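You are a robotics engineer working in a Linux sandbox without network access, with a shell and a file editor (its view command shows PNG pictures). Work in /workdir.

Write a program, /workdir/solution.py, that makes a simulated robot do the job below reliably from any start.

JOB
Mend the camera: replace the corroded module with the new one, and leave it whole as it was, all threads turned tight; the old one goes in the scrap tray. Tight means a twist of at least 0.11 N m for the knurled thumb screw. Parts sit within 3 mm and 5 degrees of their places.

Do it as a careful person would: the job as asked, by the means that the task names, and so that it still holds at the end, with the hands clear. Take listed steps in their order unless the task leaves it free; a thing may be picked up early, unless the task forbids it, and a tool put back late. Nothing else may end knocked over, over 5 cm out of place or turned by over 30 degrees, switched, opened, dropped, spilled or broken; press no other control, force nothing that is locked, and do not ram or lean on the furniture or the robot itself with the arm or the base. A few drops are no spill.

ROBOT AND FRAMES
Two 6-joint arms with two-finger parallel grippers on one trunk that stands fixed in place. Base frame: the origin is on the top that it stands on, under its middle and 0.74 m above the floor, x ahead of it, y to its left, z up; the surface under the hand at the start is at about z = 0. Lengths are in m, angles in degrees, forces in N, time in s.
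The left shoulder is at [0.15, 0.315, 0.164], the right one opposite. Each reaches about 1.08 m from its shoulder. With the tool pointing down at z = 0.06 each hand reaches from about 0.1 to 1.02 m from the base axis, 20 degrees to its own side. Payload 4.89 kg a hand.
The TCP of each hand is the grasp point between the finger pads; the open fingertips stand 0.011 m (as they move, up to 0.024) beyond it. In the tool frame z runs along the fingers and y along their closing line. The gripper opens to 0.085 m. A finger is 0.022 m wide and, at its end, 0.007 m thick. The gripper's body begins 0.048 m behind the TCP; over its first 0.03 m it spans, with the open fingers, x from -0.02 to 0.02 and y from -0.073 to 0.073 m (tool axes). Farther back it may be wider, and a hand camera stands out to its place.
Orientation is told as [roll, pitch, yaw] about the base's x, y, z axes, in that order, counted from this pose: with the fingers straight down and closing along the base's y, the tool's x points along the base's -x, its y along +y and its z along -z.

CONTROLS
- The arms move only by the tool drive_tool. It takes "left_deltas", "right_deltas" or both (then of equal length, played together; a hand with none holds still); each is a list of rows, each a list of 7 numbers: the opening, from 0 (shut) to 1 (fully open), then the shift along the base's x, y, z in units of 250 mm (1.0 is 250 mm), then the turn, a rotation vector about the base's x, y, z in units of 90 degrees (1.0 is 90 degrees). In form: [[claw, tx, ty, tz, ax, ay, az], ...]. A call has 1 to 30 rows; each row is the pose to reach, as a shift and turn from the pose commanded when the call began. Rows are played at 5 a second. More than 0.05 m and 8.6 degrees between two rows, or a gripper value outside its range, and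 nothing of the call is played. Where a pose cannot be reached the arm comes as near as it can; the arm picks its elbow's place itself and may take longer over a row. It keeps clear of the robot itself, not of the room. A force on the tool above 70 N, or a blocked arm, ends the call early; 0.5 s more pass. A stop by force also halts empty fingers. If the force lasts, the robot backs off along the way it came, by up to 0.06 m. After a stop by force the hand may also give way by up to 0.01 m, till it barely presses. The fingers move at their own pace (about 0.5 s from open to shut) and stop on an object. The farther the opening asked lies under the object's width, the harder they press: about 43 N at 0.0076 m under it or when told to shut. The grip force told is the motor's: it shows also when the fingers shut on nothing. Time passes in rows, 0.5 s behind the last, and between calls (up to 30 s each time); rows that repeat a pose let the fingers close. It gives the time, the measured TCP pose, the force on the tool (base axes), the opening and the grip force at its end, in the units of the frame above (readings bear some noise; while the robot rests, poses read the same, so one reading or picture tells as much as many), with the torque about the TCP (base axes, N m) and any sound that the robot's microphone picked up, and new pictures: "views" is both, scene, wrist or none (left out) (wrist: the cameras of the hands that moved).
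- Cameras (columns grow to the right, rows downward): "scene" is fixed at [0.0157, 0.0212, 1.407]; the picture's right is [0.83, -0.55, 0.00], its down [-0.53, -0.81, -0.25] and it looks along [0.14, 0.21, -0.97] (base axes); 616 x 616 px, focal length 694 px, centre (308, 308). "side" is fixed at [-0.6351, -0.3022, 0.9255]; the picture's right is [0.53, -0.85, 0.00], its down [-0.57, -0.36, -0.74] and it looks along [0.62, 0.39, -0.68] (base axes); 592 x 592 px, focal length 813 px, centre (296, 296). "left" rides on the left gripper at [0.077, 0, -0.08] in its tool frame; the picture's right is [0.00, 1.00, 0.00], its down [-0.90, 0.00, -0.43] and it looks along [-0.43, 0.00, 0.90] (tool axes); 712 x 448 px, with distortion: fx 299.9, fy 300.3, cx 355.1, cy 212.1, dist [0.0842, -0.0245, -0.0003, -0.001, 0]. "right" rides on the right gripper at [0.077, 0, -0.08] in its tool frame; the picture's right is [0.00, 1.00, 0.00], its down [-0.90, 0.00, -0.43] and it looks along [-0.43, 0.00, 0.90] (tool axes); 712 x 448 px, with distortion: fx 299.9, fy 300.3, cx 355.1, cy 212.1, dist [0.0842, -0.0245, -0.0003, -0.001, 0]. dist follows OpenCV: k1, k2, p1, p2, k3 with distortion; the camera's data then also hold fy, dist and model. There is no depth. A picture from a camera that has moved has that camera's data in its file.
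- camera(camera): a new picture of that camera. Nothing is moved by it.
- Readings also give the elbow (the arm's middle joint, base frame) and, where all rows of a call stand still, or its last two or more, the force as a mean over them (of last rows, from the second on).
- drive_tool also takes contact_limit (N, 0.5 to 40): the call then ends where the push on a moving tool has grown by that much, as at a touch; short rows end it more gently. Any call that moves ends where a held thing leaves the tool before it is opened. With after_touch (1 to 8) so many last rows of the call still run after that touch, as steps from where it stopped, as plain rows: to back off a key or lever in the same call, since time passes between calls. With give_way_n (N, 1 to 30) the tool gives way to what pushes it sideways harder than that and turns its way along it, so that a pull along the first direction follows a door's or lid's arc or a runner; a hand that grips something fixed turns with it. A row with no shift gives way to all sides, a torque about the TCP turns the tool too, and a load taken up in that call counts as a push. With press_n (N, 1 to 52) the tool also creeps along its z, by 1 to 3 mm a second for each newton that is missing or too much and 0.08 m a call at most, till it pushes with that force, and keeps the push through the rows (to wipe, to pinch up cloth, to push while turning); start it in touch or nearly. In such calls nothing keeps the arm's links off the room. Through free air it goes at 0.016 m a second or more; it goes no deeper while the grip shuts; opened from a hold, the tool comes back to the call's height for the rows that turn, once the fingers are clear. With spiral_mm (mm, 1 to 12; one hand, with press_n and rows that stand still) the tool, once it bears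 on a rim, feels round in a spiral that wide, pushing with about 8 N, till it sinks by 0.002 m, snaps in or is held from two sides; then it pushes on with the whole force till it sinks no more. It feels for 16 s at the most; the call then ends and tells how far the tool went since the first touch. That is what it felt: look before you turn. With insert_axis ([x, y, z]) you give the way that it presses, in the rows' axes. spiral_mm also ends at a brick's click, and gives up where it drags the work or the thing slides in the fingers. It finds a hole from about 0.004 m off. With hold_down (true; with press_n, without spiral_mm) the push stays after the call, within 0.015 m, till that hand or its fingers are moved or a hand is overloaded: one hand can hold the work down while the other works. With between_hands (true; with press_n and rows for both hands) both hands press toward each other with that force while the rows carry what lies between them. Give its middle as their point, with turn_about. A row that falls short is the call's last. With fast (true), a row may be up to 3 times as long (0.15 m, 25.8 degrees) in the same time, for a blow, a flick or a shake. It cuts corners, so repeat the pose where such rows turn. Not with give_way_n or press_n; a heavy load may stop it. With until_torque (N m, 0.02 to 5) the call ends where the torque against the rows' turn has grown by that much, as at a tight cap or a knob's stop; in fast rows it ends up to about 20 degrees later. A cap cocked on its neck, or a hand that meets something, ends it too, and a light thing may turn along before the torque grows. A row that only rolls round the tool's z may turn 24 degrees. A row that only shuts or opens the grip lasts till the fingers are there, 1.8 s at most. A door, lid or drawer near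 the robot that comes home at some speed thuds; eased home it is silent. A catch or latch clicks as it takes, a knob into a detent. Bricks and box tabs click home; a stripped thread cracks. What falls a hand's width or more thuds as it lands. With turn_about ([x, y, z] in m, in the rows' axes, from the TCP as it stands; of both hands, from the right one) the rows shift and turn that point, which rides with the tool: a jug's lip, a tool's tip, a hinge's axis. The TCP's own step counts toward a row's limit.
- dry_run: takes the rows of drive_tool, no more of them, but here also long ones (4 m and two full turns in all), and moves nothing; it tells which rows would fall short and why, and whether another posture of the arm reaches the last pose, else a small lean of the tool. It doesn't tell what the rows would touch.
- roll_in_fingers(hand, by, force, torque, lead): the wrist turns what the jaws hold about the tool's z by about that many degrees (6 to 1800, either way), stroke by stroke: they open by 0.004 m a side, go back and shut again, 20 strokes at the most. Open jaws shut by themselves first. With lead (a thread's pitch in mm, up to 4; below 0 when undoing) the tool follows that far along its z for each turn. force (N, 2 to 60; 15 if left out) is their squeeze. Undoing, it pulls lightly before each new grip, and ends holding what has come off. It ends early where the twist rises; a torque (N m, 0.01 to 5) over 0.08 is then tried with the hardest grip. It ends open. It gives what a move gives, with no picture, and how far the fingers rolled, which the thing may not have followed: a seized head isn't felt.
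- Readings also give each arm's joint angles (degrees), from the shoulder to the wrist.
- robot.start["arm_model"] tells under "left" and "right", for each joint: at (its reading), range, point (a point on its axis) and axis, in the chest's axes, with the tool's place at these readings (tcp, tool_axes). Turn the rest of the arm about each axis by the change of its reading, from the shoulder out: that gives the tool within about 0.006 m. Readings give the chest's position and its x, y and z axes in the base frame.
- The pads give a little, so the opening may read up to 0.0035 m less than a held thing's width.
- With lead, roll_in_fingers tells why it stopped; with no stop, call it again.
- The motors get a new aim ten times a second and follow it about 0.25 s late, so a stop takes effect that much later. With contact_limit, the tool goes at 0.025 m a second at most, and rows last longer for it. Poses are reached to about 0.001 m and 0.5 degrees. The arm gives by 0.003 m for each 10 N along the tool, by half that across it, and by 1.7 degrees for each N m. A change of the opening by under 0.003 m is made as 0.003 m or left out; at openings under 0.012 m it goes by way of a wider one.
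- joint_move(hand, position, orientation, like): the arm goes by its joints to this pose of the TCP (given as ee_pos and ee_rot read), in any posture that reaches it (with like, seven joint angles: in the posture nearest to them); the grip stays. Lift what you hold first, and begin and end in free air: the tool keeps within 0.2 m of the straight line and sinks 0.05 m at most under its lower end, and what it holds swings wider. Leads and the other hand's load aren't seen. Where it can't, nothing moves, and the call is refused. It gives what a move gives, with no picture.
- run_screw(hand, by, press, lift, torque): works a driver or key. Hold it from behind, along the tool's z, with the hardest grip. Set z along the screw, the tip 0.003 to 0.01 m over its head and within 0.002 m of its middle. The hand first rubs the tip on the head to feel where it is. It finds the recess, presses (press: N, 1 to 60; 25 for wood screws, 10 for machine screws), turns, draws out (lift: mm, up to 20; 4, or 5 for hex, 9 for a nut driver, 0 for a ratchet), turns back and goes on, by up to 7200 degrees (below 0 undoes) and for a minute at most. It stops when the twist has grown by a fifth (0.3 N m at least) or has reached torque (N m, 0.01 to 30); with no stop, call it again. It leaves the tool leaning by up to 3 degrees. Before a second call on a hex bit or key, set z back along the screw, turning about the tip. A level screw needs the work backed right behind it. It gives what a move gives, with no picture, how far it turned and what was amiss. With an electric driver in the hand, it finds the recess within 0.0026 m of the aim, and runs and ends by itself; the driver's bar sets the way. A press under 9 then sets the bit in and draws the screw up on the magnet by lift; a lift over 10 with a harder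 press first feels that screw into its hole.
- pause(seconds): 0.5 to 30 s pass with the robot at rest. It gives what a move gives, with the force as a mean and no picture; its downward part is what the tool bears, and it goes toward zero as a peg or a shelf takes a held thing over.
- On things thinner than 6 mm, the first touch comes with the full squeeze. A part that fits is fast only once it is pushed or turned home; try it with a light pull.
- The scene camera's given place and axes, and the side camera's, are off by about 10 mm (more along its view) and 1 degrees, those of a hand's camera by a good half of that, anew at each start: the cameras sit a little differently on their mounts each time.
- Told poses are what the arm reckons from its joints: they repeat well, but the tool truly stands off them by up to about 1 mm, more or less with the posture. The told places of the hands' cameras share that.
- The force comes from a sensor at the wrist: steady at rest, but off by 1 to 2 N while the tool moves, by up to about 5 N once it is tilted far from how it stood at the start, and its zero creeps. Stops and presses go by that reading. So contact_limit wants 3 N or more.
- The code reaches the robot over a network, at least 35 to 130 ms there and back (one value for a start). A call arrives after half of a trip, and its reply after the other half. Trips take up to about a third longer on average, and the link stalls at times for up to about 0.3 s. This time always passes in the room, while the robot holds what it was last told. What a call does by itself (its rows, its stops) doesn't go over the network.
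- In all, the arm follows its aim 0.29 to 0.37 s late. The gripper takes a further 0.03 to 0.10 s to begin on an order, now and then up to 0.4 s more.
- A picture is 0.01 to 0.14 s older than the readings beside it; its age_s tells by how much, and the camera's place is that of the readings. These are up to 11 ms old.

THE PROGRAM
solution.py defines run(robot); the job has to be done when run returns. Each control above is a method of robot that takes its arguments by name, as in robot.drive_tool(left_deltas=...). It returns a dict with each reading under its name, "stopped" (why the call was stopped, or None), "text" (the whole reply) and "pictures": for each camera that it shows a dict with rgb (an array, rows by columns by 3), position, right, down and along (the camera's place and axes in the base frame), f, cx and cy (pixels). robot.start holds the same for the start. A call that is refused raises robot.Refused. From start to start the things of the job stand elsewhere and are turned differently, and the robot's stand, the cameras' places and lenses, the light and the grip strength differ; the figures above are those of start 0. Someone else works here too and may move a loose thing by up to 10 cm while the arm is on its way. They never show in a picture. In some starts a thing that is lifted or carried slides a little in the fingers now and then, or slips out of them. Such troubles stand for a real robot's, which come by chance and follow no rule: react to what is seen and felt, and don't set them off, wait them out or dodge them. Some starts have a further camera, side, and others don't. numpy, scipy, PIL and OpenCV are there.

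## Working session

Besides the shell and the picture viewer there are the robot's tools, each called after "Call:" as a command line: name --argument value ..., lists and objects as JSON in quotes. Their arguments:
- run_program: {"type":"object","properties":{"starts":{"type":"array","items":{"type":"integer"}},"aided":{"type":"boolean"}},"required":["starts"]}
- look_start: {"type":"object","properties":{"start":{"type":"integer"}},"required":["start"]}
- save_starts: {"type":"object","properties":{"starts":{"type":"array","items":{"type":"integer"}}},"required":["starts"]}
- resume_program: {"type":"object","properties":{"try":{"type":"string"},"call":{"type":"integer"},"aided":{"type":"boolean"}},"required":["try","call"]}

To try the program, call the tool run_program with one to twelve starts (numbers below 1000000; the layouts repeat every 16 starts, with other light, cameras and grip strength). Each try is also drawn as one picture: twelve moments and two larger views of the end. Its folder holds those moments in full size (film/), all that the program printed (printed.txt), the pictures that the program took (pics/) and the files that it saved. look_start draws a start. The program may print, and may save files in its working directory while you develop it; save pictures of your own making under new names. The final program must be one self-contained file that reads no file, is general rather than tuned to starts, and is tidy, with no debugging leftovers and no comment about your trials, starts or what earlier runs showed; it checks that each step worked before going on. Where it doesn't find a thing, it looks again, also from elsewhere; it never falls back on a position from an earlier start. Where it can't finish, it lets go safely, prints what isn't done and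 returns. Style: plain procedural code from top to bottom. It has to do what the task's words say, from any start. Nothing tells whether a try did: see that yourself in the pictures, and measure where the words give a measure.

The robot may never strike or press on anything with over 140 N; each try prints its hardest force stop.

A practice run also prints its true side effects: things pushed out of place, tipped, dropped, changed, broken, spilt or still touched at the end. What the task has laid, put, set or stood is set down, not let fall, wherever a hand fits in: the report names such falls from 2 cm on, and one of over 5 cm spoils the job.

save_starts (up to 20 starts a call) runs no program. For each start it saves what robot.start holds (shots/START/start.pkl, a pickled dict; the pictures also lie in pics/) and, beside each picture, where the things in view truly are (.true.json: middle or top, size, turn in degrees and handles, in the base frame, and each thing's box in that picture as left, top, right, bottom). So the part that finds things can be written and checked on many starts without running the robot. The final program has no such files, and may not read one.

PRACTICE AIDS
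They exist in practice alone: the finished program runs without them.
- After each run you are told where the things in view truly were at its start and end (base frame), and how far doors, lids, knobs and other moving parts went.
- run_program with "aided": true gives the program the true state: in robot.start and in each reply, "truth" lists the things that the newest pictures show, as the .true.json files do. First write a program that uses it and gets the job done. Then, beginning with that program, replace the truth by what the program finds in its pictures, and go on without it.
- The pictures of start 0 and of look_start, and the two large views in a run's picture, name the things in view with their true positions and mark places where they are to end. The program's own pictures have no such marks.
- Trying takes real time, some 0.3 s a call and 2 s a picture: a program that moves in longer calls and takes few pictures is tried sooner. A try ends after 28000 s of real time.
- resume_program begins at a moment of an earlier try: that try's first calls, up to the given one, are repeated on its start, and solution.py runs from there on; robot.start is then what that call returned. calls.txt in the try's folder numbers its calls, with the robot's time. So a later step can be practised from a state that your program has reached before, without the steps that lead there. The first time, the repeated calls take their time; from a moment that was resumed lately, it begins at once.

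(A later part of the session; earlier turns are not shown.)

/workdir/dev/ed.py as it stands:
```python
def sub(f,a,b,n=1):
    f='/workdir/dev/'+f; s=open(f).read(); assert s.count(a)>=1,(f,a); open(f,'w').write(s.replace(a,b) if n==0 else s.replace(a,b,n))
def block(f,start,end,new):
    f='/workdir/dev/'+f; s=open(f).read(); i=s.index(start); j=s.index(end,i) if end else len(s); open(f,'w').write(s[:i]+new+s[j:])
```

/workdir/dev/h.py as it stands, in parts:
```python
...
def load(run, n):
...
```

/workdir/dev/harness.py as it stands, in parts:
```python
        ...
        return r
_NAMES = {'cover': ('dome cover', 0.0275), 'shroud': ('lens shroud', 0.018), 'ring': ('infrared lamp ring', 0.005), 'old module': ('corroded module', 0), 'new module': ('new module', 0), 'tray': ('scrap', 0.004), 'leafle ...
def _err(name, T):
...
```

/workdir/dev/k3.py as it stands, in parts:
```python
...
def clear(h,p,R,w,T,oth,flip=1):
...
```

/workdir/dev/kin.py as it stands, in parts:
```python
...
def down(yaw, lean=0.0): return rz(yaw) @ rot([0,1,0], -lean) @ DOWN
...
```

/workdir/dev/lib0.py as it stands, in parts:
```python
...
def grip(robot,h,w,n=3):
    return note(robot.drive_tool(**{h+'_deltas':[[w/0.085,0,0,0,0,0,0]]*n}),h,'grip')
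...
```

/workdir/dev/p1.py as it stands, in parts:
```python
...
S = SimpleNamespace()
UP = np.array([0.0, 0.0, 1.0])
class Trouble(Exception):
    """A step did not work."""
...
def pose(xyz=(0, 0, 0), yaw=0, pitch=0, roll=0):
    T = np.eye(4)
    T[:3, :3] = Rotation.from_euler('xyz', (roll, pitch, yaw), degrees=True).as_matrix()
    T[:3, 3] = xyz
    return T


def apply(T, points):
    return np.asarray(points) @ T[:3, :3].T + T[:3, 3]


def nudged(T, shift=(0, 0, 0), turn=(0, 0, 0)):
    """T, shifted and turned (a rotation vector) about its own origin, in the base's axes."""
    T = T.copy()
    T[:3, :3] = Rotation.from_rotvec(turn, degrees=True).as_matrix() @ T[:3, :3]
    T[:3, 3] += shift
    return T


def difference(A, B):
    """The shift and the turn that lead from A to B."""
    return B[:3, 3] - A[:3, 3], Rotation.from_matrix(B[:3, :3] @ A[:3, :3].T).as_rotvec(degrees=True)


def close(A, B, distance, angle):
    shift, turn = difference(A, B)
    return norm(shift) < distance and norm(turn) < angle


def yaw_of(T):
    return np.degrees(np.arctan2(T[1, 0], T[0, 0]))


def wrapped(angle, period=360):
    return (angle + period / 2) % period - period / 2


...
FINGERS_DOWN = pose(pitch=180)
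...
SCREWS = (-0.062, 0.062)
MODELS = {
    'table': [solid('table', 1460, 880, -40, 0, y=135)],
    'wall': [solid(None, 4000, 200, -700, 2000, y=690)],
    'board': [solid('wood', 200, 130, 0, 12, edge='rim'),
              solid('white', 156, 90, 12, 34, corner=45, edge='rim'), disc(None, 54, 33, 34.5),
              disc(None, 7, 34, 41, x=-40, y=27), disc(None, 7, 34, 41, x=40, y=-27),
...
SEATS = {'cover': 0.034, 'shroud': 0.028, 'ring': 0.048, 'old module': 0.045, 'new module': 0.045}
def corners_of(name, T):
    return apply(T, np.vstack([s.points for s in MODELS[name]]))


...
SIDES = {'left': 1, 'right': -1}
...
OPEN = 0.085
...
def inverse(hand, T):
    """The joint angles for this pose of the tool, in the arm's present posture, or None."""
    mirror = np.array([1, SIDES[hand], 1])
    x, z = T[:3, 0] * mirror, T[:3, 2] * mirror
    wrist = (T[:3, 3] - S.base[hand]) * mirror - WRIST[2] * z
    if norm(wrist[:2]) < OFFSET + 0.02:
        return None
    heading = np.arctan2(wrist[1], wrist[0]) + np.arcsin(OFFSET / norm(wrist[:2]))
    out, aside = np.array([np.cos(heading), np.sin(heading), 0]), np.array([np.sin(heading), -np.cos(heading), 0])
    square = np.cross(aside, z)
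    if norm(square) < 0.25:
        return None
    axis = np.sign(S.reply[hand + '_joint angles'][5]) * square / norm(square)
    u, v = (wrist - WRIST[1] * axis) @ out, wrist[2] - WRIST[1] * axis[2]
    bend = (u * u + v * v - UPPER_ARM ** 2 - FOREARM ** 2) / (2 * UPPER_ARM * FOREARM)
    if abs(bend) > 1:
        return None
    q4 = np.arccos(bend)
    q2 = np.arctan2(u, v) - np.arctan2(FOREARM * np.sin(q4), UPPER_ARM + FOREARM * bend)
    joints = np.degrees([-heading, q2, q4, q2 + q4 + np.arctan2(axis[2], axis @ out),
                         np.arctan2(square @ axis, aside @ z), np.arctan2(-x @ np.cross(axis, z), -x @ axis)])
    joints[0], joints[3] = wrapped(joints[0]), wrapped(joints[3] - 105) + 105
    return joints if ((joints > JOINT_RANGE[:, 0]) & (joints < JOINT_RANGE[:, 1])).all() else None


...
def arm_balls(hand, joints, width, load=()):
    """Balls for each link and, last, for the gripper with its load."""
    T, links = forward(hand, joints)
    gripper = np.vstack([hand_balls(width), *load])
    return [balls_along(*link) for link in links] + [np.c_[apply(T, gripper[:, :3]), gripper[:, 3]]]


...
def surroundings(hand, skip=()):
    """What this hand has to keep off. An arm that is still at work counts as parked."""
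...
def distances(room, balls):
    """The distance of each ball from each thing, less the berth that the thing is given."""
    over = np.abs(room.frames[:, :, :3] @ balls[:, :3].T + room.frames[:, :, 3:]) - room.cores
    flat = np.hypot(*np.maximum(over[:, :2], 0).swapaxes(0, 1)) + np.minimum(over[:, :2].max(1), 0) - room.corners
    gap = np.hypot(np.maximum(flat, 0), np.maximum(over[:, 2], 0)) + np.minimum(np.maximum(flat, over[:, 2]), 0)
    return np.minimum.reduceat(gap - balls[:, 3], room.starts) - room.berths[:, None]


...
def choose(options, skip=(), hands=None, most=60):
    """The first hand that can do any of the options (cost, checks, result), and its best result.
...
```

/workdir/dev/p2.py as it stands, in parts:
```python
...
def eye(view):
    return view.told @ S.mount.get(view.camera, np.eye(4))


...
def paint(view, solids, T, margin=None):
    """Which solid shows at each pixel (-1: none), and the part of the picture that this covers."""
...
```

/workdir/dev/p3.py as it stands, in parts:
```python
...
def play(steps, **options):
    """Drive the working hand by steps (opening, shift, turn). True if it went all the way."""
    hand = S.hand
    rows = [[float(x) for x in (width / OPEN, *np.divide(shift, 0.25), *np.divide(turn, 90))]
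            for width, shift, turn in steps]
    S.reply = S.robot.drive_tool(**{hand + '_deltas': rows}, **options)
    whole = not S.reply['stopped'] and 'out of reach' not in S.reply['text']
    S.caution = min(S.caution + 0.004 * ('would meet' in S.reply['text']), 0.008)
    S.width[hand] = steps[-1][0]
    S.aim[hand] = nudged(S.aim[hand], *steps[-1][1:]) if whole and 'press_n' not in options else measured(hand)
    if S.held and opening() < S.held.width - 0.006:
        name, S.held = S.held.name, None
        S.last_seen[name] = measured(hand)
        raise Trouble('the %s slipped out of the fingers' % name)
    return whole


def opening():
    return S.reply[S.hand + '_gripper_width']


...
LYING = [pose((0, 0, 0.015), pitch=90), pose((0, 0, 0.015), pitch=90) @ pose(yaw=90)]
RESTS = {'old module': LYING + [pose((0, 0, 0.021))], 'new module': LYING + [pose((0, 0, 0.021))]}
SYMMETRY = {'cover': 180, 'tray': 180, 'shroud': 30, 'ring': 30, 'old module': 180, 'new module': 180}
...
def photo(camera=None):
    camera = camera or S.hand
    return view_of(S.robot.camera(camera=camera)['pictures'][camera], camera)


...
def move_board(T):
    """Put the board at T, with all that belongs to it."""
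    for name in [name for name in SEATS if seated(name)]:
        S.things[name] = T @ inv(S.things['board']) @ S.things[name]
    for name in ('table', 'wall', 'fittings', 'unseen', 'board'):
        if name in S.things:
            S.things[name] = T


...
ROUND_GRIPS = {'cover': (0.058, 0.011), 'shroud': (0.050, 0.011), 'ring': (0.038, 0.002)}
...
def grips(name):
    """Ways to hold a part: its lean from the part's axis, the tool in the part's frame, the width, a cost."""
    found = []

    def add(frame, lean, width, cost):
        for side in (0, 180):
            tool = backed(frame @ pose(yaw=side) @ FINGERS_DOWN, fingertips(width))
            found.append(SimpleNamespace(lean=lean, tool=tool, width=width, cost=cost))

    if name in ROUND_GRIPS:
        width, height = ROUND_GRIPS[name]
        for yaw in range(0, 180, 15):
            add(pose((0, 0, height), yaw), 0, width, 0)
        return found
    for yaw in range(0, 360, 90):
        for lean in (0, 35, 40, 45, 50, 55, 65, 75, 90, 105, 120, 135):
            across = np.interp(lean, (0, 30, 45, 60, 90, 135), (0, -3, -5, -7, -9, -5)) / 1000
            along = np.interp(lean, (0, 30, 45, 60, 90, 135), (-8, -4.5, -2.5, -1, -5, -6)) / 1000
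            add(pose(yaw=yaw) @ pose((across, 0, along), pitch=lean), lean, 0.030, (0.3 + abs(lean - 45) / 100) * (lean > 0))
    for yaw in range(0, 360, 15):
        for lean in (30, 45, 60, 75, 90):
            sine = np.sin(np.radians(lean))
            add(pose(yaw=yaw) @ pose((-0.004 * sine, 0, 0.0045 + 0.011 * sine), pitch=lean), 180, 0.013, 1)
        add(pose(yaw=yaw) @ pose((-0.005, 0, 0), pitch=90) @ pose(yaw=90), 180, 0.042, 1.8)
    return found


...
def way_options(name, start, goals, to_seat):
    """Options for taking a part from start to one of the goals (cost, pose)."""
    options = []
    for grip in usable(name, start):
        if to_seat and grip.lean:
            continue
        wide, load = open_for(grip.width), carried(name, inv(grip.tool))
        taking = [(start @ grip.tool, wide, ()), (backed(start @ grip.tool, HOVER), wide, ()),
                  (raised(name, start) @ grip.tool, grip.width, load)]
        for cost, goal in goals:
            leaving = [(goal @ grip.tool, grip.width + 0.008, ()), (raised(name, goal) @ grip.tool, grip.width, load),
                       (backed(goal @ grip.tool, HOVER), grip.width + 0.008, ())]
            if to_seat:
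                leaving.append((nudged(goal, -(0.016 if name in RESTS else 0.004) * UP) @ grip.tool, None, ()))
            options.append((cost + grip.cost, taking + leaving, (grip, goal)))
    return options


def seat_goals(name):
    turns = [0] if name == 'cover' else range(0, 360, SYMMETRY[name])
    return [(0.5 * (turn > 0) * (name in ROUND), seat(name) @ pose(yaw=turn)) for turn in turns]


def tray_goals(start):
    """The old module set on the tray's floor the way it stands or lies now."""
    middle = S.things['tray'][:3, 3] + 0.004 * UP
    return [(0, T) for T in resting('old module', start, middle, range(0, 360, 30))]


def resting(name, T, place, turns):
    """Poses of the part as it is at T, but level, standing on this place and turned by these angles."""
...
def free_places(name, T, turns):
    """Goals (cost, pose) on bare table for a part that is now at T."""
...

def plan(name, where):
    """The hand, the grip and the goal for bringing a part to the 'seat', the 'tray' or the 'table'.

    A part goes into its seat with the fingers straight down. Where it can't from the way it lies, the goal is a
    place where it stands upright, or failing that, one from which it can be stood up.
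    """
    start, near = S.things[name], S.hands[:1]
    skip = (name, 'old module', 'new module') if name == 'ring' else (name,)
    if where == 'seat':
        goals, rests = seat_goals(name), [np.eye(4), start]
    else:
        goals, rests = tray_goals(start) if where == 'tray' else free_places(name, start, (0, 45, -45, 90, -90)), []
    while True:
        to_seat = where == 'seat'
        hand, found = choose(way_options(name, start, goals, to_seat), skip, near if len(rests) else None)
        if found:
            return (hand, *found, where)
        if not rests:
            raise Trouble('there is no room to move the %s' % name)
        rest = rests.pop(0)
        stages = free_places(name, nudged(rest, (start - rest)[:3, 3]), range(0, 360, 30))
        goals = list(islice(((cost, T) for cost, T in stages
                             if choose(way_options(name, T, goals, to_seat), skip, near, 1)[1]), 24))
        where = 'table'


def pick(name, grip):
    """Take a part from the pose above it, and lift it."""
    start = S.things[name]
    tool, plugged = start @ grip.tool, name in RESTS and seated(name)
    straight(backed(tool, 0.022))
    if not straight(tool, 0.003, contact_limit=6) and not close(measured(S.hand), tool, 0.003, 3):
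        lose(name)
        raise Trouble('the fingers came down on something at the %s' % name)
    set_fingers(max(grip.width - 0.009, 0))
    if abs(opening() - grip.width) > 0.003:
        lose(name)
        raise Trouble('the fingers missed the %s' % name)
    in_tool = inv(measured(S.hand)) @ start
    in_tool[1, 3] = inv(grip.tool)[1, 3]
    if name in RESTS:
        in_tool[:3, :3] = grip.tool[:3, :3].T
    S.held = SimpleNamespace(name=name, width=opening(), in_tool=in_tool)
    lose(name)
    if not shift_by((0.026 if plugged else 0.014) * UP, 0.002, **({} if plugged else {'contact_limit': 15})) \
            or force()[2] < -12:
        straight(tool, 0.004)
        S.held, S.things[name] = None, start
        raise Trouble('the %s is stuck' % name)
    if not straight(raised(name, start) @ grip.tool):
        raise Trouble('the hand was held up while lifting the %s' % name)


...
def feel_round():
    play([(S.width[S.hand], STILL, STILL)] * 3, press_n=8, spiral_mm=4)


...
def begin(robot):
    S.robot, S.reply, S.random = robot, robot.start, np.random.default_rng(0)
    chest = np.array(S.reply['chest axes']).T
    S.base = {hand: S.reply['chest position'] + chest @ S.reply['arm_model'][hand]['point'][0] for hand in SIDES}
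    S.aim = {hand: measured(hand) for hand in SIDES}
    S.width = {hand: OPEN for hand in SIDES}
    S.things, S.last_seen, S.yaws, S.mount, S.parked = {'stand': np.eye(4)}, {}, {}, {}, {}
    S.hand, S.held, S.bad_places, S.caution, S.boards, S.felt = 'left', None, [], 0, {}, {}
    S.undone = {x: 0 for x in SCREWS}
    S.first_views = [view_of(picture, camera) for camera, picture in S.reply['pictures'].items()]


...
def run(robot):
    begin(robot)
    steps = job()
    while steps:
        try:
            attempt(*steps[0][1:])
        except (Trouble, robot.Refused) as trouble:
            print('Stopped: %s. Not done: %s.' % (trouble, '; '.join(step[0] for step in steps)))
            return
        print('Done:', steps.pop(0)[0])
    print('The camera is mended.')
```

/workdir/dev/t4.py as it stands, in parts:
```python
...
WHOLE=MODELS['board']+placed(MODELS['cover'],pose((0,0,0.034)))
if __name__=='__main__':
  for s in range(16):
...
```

```bash
cd /workdir && python3 - <<'EOF'
exec(open('/workdir/dev/ed.py').read())
f='p3.py'
block(f,'def plan(name','def pick(','''def plan(name, where):
    """The hand, the grip and the goal for bringing a part to the 'seat', the 'tray' or the 'table'.

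    A part goes into its seat with the fingers pointing down. Where it can't from the way it lies, the goal is a
    place where it stands upright, or failing that, one from which it can be stood up.
    """
    start = S.things[name]
    skip = (name, 'old module', 'new module') if name == 'ring' else (name,)
    if where != 'seat':
        goals = tray_goals(start) if where == 'tray' else free_places(name, start, (0, 45, -45, 90, -90))
        hand, found = choose(way_options(name, start, goals, False), skip)
        if found:
            return (hand, *found, where)
    for fitter in S.hands * (where == 'seat'):
        goals, target = seat_goals(name), 'seat'
        for rest in (np.eye(4), start, None):
            to_seat = target == 'seat'
            hand, found = choose(way_options(name, start, goals, to_seat), skip, None if rest is None else [fitter])
            if found:
                return (hand, *found, target)
            if rest is not None:
                stages = free_places(name, nudged(rest, (start - rest)[:3, 3]), range(0, 360, 30))
                goals, target = list(islice((stage for stage in stages if choose(
                    way_options(name, stage[1], goals, to_seat), skip, [fitter], 1)[1]), 24)), 'table'
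    raise Trouble('there is no room to move the %s' % name)


''')
sub(f,"        if to_seat and grip.lean:","        if to_seat and grip.lean > 15:")
sub(f,"for lean in (0, 35, 40,","for lean in (0, 7, 14, 35, 40,")
sub(f,"(0.3 + abs(lean - 45) / 100) * (lean > 0))","min(lean / 20, 0.7 + abs(lean - 45) / 100))")
sub(f,"180, 0.013, 1)","180, 0.013, 1.4)")
sub(f,"180, 0.042, 1.8)","180, 0.042, 2.2)")
sub(f,"np.interp(lean, (0, 30, 45, 60, 90, 135), (0, -3, -5, -7, -9, -5))","np.interp(lean, (0, 15, 30, 45, 60, 90, 135), (0, -4, -4, -5, -7, -9, -5))")
sub(f,"press_n=8, spiral_mm=4)","press_n=8, spiral_mm=4, insert_axis=[0, 0, -1])")
EOF
cat > dev/mock.py <<'EOF'
"""A kinematic stand-in for the robot, to try the program's logic offline.  mock.py START.. [slip=K] [move=K] [seed=N] [-v]"""
import sys, pickle, json, time, traceback
SRC = ''.join(open('/workdir/dev/p%d.py' % k).read() for k in (1, 2, 3))
exec(SRC)
np.set_printoptions(precision=3, suppress=True, linewidth=200)
RGB = {'table': (85, 105, 128), 'wood': (190, 150, 90), 'white': (190, 188, 180), 'dark': (42, 42, 40), 'metal': (160, 160, 160), 'green': (20, 75, 35), 'red': (160, 45, 45), 'rust': (110, 70, 35), 'any': (170, 165, 150), None: (120, 120, 122)}
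def layout(s):
    d = pickle.load(open('/workdir/shots/%d/start.pkl' % s, 'rb')); T = {}
    for c in d['pictures']:
        for t in json.load(open('/workdir/shots/%d/pics/000_%s.true.json' % (s, c)))['things']: T[t['name']] = t
    T.setdefault('leaflet', dict(centre=[-0.31, -0.02, 0], yaw=105))
    return d, T
class Refused(Exception): pass
class Mock:
    Refused = Refused
    def __init__(s, n, o):
        d, T = layout(n); s.d, s.o, s.rng = d, o, np.random.default_rng(o.get('seed', 0) + n)
        flat = lambda t, z=0: pose((*t.get('centre', t.get('top'))[:2], z), t['yaw'])
        B = flat(T['dome cover']); s.B = B
        if (inv(B) @ flat(T['leaflet']))[1, 3] < 0: B = s.B = B @ pose(yaw=180)
        s.W = {k: B for k in ('table', 'board', 'fittings')}
        s.W.update({k: B @ pose((0, 0, z)) for k, z in SEATS.items()})
        s.W.update({'tray': flat(T['scrap']), 'leaflet': flat(T['leaflet']), 'new module': flat(T['new module'], 0.015) @ pose(pitch=90), 'stand': np.eye(4)})
        if o.get('flip'): s.W['new module'] = s.W['new module'] @ pose(yaw=90)
        s.cmd = {h: pose(d[h + '_ee_pos'], *d[h + '_ee_rot'][::-1]) @ FINGERS_DOWN for h in SIDES}
        s.act = dict(s.cmd); s.w = {h: OPEN for h in SIDES}; s.held = None; s.und = {x: 0.0 for x in SCREWS}
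        s.t = 0; s.calls = 0; s.F = np.zeros(3); s.Tz = 0; s.screw = None; s.picks = 0; s.warn = {}; s.plug = True; s.carried = 0; s.looks = 0
        s.start = dict(d); s.start['pictures'] = {c: d['pictures'][c] for c in d['pictures'] if c in ('scene', 'side')}
    def note(s, *a):
        if s.o.get('v'): print('    [mock]', *a)
    def reply(s, stopped=None, text=''):
        r = dict(t=s.t, stopped=stopped, text=text)
        for h in SIDES:
            T = s.act[h] @ inv(FINGERS_DOWN); r[h + '_ee_pos'] = T[:3, 3].tolist(); r[h + '_ee_rot'] = Rotation.from_matrix(T[:3, :3]).as_euler('xyz', degrees=True).tolist()
            r[h + '_force'] = s.F.tolist(); r[h + '_torque'] = [0, 0, s.Tz]; r[h + '_gripper_width'] = s.w[h]; r[h + '_joint angles'] = s.d[h + '_joint angles']
        return r
    def floor(s, name, T):
        p = (inv(s.B) @ T)[:3, 3]; low = corners_of(name, T)[:, 2].min() - T[2, 3]
        if np.hypot(*p[:2]) < 0.004 and T[2, 2] > 0.99:
            if name in RESTS and abs(wrapped(yaw_of(T) - yaw_of(s.B), 180)) > 8: return SEATS[name] + 0.008
            return SEATS[name]
        if abs(p[0]) < 0.1 and abs(p[1]) < 0.065: return 0.066 - low
        q = (inv(s.W['tray']) @ T)[:3, 3]
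        for k in ('cover', 'shroud', 'ring', 'new module', 'old module'):
            if k != name and norm((s.W[k] - T)[:2, 3]) < 0.03: return corners_of(k, s.W[k])[:, 2].max() - low
        return (0.004 if abs(q[0]) < 0.05 and abs(q[1]) < 0.035 else 0.025 if abs(q[0]) < 0.08 and abs(q[1]) < 0.065 else 0) - low
    def rest(s, name):
        T = s.W[name]; fall = T[2, 3] - s.floor(name, T); s.W[name] = nudged(T, -fall * UP)
        if fall > 0.02: s.warn['fall ' + name] = round(fall, 3)
    def spot(s, name, T, r):
        for _ in range(300):
            a = s.rng.uniform(0, 6.28); N = nudged(T, np.array([np.cos(a), np.sin(a), 0]) * s.rng.uniform(0.2, 1) * r * (1 + _ / 100), UP * s.rng.uniform(-1, 1) * s.o.get('turn', 0))
            N[2, 3] -= corners_of(name, N)[:, 2].min()
            P = corners_of(name, N) * (1, 1, 0) + 0.004 * UP
            if s.dist(np.c_[P, np.zeros(len(P))], (name, 'table')).min() > 0.012 and abs((inv(s.B) @ N)[1, 3] - 0.1) < 0.36: return N
        return T
    def dist(s, balls, skip):
        keep = S.things; S.things = {k: v for k, v in s.W.items() if k not in skip}; s.names = list(S.things)
        h = S.hand; room = surroundings(h); S.things = keep
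        return distances(room, balls) + room.berths[:, None]
    def fingers(s, h, w):
        T = s.act[h]
        if s.held and s.held[2] == h:
            if w > s.w[h]: name = s.held[0]; s.held = None; s.rest(name); s.note('released', name, (inv(s.B) @ s.W[name])[:3, 3])
            else: return
        s.screw = None
        if w < 0.016 and close(s.W['cover'], s.B @ pose((0, 0, 0.034)), 0.002, 181):
            for x in SCREWS:
                if norm(apply(s.B, (x, 0, 0.0715)) - T[:3, 3]) < 0.006: s.screw, s.w[h] = x, 0.0165; return
        for name in SEATS:
            if norm((s.W[name] - T)[:3, 3]) < 0.06:
                for g in grips(name) + ([] if name in ROUND_GRIPS else []):
                    if w < g.width <= s.w[h] + 0.001 and close(s.W[name] @ g.tool, T, 0.006, 12):
                        s.w[h] = g.width; s.held = (name, inv(T) @ s.W[name], h); s.picks += 1; s.carried = 0; s.note('gripped', name); return
        s.w[h] = w
    def drive_tool(s, contact_limit=None, until_torque=None, press_n=None, spiral_mm=None, insert_axis=None, **k):
        (key, rows), = k.items(); h = key.split('_')[0]; T0, last = s.cmd[h], np.zeros(7); s.calls += 1; s.t += 0.6
        if not 1 <= len(rows) <= 30: raise Refused('rows %d' % len(rows))
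        for r in np.array(rows):
            step = (Rotation.from_rotvec(r[4:] * 90, degrees=True) * Rotation.from_rotvec(last[4:] * 90, degrees=True).inv()).as_rotvec(degrees=True)
            if not 0 <= r[0] <= 1 or norm(r[1:4] - last[1:4]) * 0.25 > 0.05 or norm(step) > (24 if norm(np.cross(step, T0[:3, 2])) < 0.5 else 8.6): raise Refused('row too long %s %s' % (r, last))
            last = r
        if s.o.get('move') == s.calls or s.o.get('moves') and s.rng.uniform() < s.o['moves'] / 1000:
            loose = [n for n in ('tray', 'new module', 'cover', 'shroud', 'ring') if s.W[n][2, 3] < 0.022 and not (s.held and s.held[0] == n) and norm((s.W[n] - s.act[h])[:3, 3]) > 0.09
                     and not (n == 'tray' and norm((s.W[n] - s.W['old module'])[:2, 3]) < 0.06)]
            if loose: n = s.rng.choice(loose); s.W[n] = s.spot(n, s.W[n], 0.1); s.warn['moved %s %d' % (n, s.calls)] = 1; s.note('MOVED', n)
        if press_n:
            s.t += 12; name = s.held[0]; p = (inv(s.B) @ s.W[name])[:3, 3]
            return s.reply('spiral')
        for r in np.array(rows):
            s.t += 0.2; T = nudged(T0, r[1:4] * 0.25, r[4:] * 90); j = inverse(h, T)
            if j is None: s.warn['unreachable'] = s.calls; return s.reply(None, 'out of reach')
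            s.fingers(h, r[0] * OPEN); before = s.act[h]; s.cmd[h] = s.act[h] = T; s.F = np.zeros(3); s.Tz = 0
            if s.screw is not None:
                x = s.screw; s.und[x] = min(s.und[x] + difference(before, T)[1][2], 6.2 * 360); s.Tz = max(-s.und[x], 0) * 0.07 / 30
                if s.und[x] < 6.2 * 360 and T[2, 3] > 0.0775 and contact_limit: return s.reply('touch')
                if until_torque and s.Tz > until_torque: return s.reply('torque')
            if s.held and s.held[2] == h:
                name = s.held[0]; P = T @ s.held[1]; z = s.floor(name, P); over = z - P[2, 3]
                fast = (name in RESTS and abs(s.W[name][2, 3] - 0.045) < 1e-4 and abs(z - 0.045) < 1e-4 and over > -0.005) or (name == 'cover' and max(6.2 * 360 - u for u in s.und.values()) > 1 and s.W[name][2, 3] > 0.033)
                if over > 0 or fast:
                    s.act[h] = nudged(T, over * UP); s.F = over * 3300 * UP; P = s.act[h] @ s.held[1]
                s.carried += norm((P - s.W[name])[:3, 3]); s.W[name] = P
                if contact_limit and abs(s.F[2]) > contact_limit: s.cmd[h] = nudged(s.act[h], -0.0005 * UP * np.sign(s.F[2])); s.F = np.sign(s.F) * 1.5; return s.reply('touch')
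                if abs(s.F[2]) > 70: s.warn['force'] = s.calls; s.cmd[h] = s.act[h]; return s.reply('force')
                if s.o.get('slip') == s.picks and s.carried > s.o.get('after', 150) / 1000 and not s.warn.get('slipped'):
                    s.warn['slipped'] = name; s.held = None; s.w[h] = r[0] * OPEN
                    R = resting(name, P, P[:3, 3] * (1, 1, 0), [0])[0] if name not in RESTS else pose(P[:3, 3], s.rng.uniform(0, 360)) @ RESTS[name][s.rng.integers(3)]
                    s.W[name] = s.spot(name, R, 0.04); s.note('SLIPPED', name)
                if s.o.get('slide') == s.picks and s.carried > 0.1 and not s.warn.get('slid'):
                    s.warn['slid'] = name; s.held = (name, pose((s.rng.choice([-1, 1]) * 0.006, 0, 0.003)) @ s.held[1], h)
            balls = np.vstack(arm_balls(h, j, s.w[h])[3:])
            g = s.dist(balls, [s.held[0]] if s.held else []).min(1)
            for n, v in zip(s.names, g):
                if v < -0.0025 and not (n == 'cover' and s.w[h] < 0.04):
                    if contact_limit: s.cmd[h] = s.act[h] = before; return s.reply('touch')
                    s.warn['hit ' + n] = (s.calls, round(v, 3))
        return s.reply()
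    def camera(s, camera):
        s.calls += 1; s.looks += 1; s.t += 0.1; p = dict(s.d['pictures'][camera]); p.pop('dist', None)
        if camera in SIDES:
            C = s.act[camera] @ np.array([[0, -0.9024, -0.431, 0.077], [1, 0, 0, 0], [0, -0.431, 0.9024, -0.08], [0, 0, 0, 1]])
            p.update(position=C[:3, 3], right=C[:3, 0], down=C[:3, 1], along=C[:3, 2])
        told = np.eye(4); told[:3] = np.c_[p['right'], p['down'], p['along'], p['position']]
        H, Wd = p['rgb'].shape[:2]; K = np.array([[2 * p['f'], 0, 2 * p['cx'] + 0.5], [0, 2 * p.get('fy', p['f']), 2 * p['cy'] + 0.5], [0, 0, 1]])
        v = SimpleNamespace(camera='x', told=told @ pose((0.004, -0.006, 0.005), 0.5, 0.4, -0.3), K=K, blank=np.zeros((2 * H, 2 * Wd), bool))
        im = np.full((2 * H, 2 * Wd, 3), 150, np.uint8)
        for n in sorted(s.W, key=lambda n: corners_of(n, s.W[n])[:, 2].max()):
            sh, box = paint(v, MODELS[n], s.W[n], 0); m = sh >= 0
            im[box][m] = np.array([RGB[x.colour] for x in MODELS[n]] + [(70, 88, 108)], np.uint8)[sh[m]]
        p['rgb'] = cv2.resize(im, (Wd, H), interpolation=cv2.INTER_AREA)
        if s.o.get('save'): cv2.imwrite('/tmp/mock%03d.png' % s.looks, p['rgb'][..., ::-1])
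        return dict(pictures={camera: p})
if __name__ == '__main__':
    o = {a.split('=')[0]: int(a.split('=')[1]) for a in sys.argv[1:] if '=' in a}; o['v'] = '-v' in sys.argv
    import builtins
    for n in [int(a) for a in sys.argv[1:] if a.isdigit()]:
        out = []
        def print(*a): out.append(' '.join(map(str, a))); o['v'] and builtins.print(*a)
        plans = []
        if '_plan' not in globals(): _plan = plan
        def plan(*a):
            r = _plan(*a); plans.append('%s:%s%d' % (a[0][:3], r[0][0], r[1].lean) + ('e' if r[1].width == 0.042 else '')); return r
        vars(S).clear(); m = Mock(n, o); t = time.time()
        try: run(m)
        except Exception: out.append('CRASH ' + traceback.format_exc()[-700:])
        ok = all(close(m.W[k], m.B @ pose((0, 0, SEATS[k])), 0.004, 181) for k in SEATS if k != 'old module') and norm((m.W['tray'] - m.W['old module'])[:2, 3]) < 0.04 and max(m.und.values()) < -50 and not m.held
        builtins.print(n, 'OK' if ok else 'FAIL', 't=%d calls=%d looks=%d cpu=%d' % (m.t, m.calls, m.looks, time.time() - t), ' '.join(p for p in plans if p[-2:] not in ('l0', 'r0') or p[4] != S.hands[0][0]), m.warn or '', *[l for l in out if not l.startswith(('Done', 'Thumb', 'The camera is'))], flush=True)
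EOF
export OMP_NUM_THREADS=1; timeout 500 python3 dev/mock.py 1 -v 2>&1 | tail -40
```

```text
Done: find the camera
Done: find the new module
Done: find the tray
Mishap: a thumb screw does not come off
Mishap: a thumb screw does not come off
Mishap: a thumb screw does not come off
Mishap: a thumb screw does not come off
Stopped: a thumb screw does not come off. Not done: undo a thumb screw; undo a thumb screw; take off the cover; take off the shroud; take off the ring; scrap the old module; fit the new module; fit the ring; fit the shroud; fit the cover; tighten a thumb screw; tighten a thumb screw.
1 FAIL t=277 calls=149 looks=9 cpu=5   Mishap: a thumb screw does not come off Mishap: a thumb screw does not come off Mishap: a thumb screw does not come off Mishap: a thumb screw does not come off Stopped: a thumb screw does not come off. Not done: undo a thumb screw; undo a thumb screw; take off the cover; take off the shroud; take off the ring; scrap the old module; fit the new module; fit the ring; fit the shroud; fit the cover; tighten a thumb screw; tighten a thumb screw.
```

```bash
cd /workdir && sed -i 's/if s.und\[x\] < 6.2 \* 360 and/if s.und[x] < 6.1 * 360 and/; s/max(6.2 \* 360 - u for u in s.und.values()) > 1 /max(6.1 * 360 - u for u in s.und.values()) > 1 /' dev/mock.py; export OMP_NUM_THREADS=1; (timeout 560 python3 dev/mock.py 0 1 2 3 4 5 6 7 > /tmp/m1.txt 2>&1 &  timeout 560 python3 dev/mock.py 8 9 10 11 12 13 14 15 > /tmp/m2.txt 2>&1; wait); cat /tmp/m1.txt /tmp/m2.txt | sed 's/Not done.*//' | cut -c1-330
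```

```text
0 FAIL t=298 calls=159 looks=9 cpu=6   Mishap: a thumb screw does not come off Mishap: a thumb screw does not come off Mishap: a thumb screw does not come off Mishap: a thumb screw does not come off Stopped: a thumb screw does not come off. 
1 FAIL t=277 calls=149 looks=9 cpu=5   Mishap: a thumb screw does not come off Mishap: a thumb screw does not come off Mishap: a thumb screw does not come off Mishap: a thumb screw does not come off Stopped: a thumb screw does not come off. 
2 FAIL t=358 calls=189 looks=16 cpu=8   Mishap: a thumb screw does not come off Mishap: a thumb screw does not come off Mishap: a thumb screw does not come off Mishap: a thumb screw does not come off Stopped: a thumb screw does not come off. 
3 FAIL t=279 calls=149 looks=9 cpu=5   Mishap: a thumb screw does not come off Mishap: a thumb screw does not come off Mishap: a thumb screw does not come off Mishap: a thumb screw does not come off Stopped: a thumb screw does not come off. 
4 FAIL t=282 calls=150 looks=9 cpu=5   Mishap: a thumb screw does not come off Mishap: a thumb screw does not come off Mishap: a thumb screw does not come off Mishap: a thumb screw does not come off Stopped: a thumb screw does not come off. 
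5 FAIL t=299 calls=156 looks=9 cpu=6   Mishap: a thumb screw does not come off Mishap: a thumb screw does not come off Mishap: a thumb screw does not come off Mishap: a thumb screw does not come off Stopped: a thumb screw does not come off. 
6 FAIL t=298 calls=160 looks=9 cpu=5   Mishap: a thumb screw does not come off Mishap: a thumb screw does not come off Mishap: a thumb screw does not come off Mishap: a thumb screw does not come off Stopped: a thumb screw does not come off. 
7 FAIL t=280 calls=149 looks=9 cpu=5   Mishap: a thumb screw does not come off Mishap: a thumb screw does not come off Mishap: a thumb screw does not come off Mishap: a thumb screw does not come off Stopped: a thumb screw does not come off. 
8 FAIL t=258 calls=127 looks=9 cpu=6   Mishap: a thumb screw does not come off Mishap: a thumb screw does not come off Mishap: a thumb screw does not come off Mishap: a thumb screw does not come off Stopped: a thumb screw does not come off. 
9 FAIL t=290 calls=156 looks=13 cpu=6   Mishap: a thumb screw does not come off Mishap: a thumb screw does not come off Mishap: a thumb screw does not come off Mishap: a thumb screw does not come off Stopped: a thumb screw does not come off. 
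10 FAIL t=276 calls=149 looks=9 cpu=5   Mishap: a thumb screw does not come off Mishap: a thumb screw does not come off Mishap: a thumb screw does not come off Mishap: a thumb screw does not come off Stopped: a thumb screw does not come off. 
11 FAIL t=258 calls=125 looks=9 cpu=5   Mishap: a thumb screw does not come off Mishap: a thumb screw does not come off Mishap: a thumb screw does not come off Mishap: a thumb screw does not come off Stopped: a thumb screw does not come off. 
12 FAIL t=255 calls=125 looks=9 cpu=5   Mishap: a thumb screw does not come off Mishap: a thumb screw does not come off Mishap: a thumb screw does not come off Mishap: a thumb screw does not come off Stopped: a thumb screw does not come off. 
13 FAIL t=259 calls=129 looks=11 cpu=6   Mishap: a thumb screw does not come off Mishap: a thumb screw does not come off Mishap: a thumb screw does not come off Mishap: a thumb screw does not come off Stopped: a thumb screw does not come off. 
14 FAIL t=257 calls=127 looks=9 cpu=5   Mishap: a thumb screw does not come off Mishap: a thumb screw does not come off Mishap: a thumb screw does not come off Mishap: a thumb screw does not come off Stopped: a thumb screw does not come off. 
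15 FAIL t=306 calls=168 looks=9 cpu=7   Mishap: a thumb screw does not come off Mishap: a thumb screw does not come off Mishap: a thumb screw does not come off Mishap: a thumb screw does not come off Stopped: a thumb screw does not come off. 
```

```bash
cd /workdir && sed -i 's/(x, 0, 0.0715)) - T\[:3, 3\]) < 0.006/(x, 0, 0.073)) - T[:3, 3]) < 0.007/' dev/mock.py; cat > dev/mocks.sh <<'EOF'
#!/bin/bash
export OMP_NUM_THREADS=1; cd /workdir
(timeout 570 python3 dev/mock.py 0 1 2 3 4 5 6 7 "$@" > /tmp/m1.txt 2>&1 &  timeout 570 python3 dev/mock.py 8 9 10 11 12 13 14 15 "$@" > /tmp/m2.txt 2>&1; wait); cat /tmp/m1.txt /tmp/m2.txt | sed 's/Not done.*//; s/Mishap: /M:/g; s/np.float64//g' | cut -c1-${W:-260}
EOF
chmod +x dev/mocks.sh; dev/mocks.sh
```

```text
0 OK t=653 calls=330 looks=38 cpu=17 old:l7 new:l65 new:l7 
1 OK t=709 calls=359 looks=50 cpu=155 new:r180 new:r14 shr:l0 shr:l0 
2 OK t=728 calls=363 looks=45 cpu=21 new:l55 new:l7 
<string>:641: UserWarning: Gimbal lock detected. Setting third angle to zero since it is not possible to uniquely determine all angles.
3 OK t=729 calls=365 looks=50 cpu=123 new:r180 new:r7 shr:l0 shr:l0 
4 OK t=715 calls=361 looks=50 cpu=142 new:r180 new:r7 shr:l0 shr:l0 
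5 OK t=648 calls=327 looks=38 cpu=18 new:r40 new:r7 
6 OK t=656 calls=333 looks=38 cpu=18 new:r45 new:r7 
8 OK t=655 calls=331 looks=38 cpu=18 new:r180 new:r14 
9 FAIL t=424 calls=222 looks=38 cpu=230 new:r50 new:r14  M:there is no room to move the shroud M:there is no room to move the shroud M:there is no room to move the shroud M:there is no room to move the shroud Stopped: there is no room to move the shroud. 
10 OK t=709 calls=364 looks=50 cpu=170 new:r180 new:r7 shr:l0 shr:l0 
11 OK t=704 calls=353 looks=46 cpu=104 new:l180 new:l7 shr:r0 shr:r0 
```

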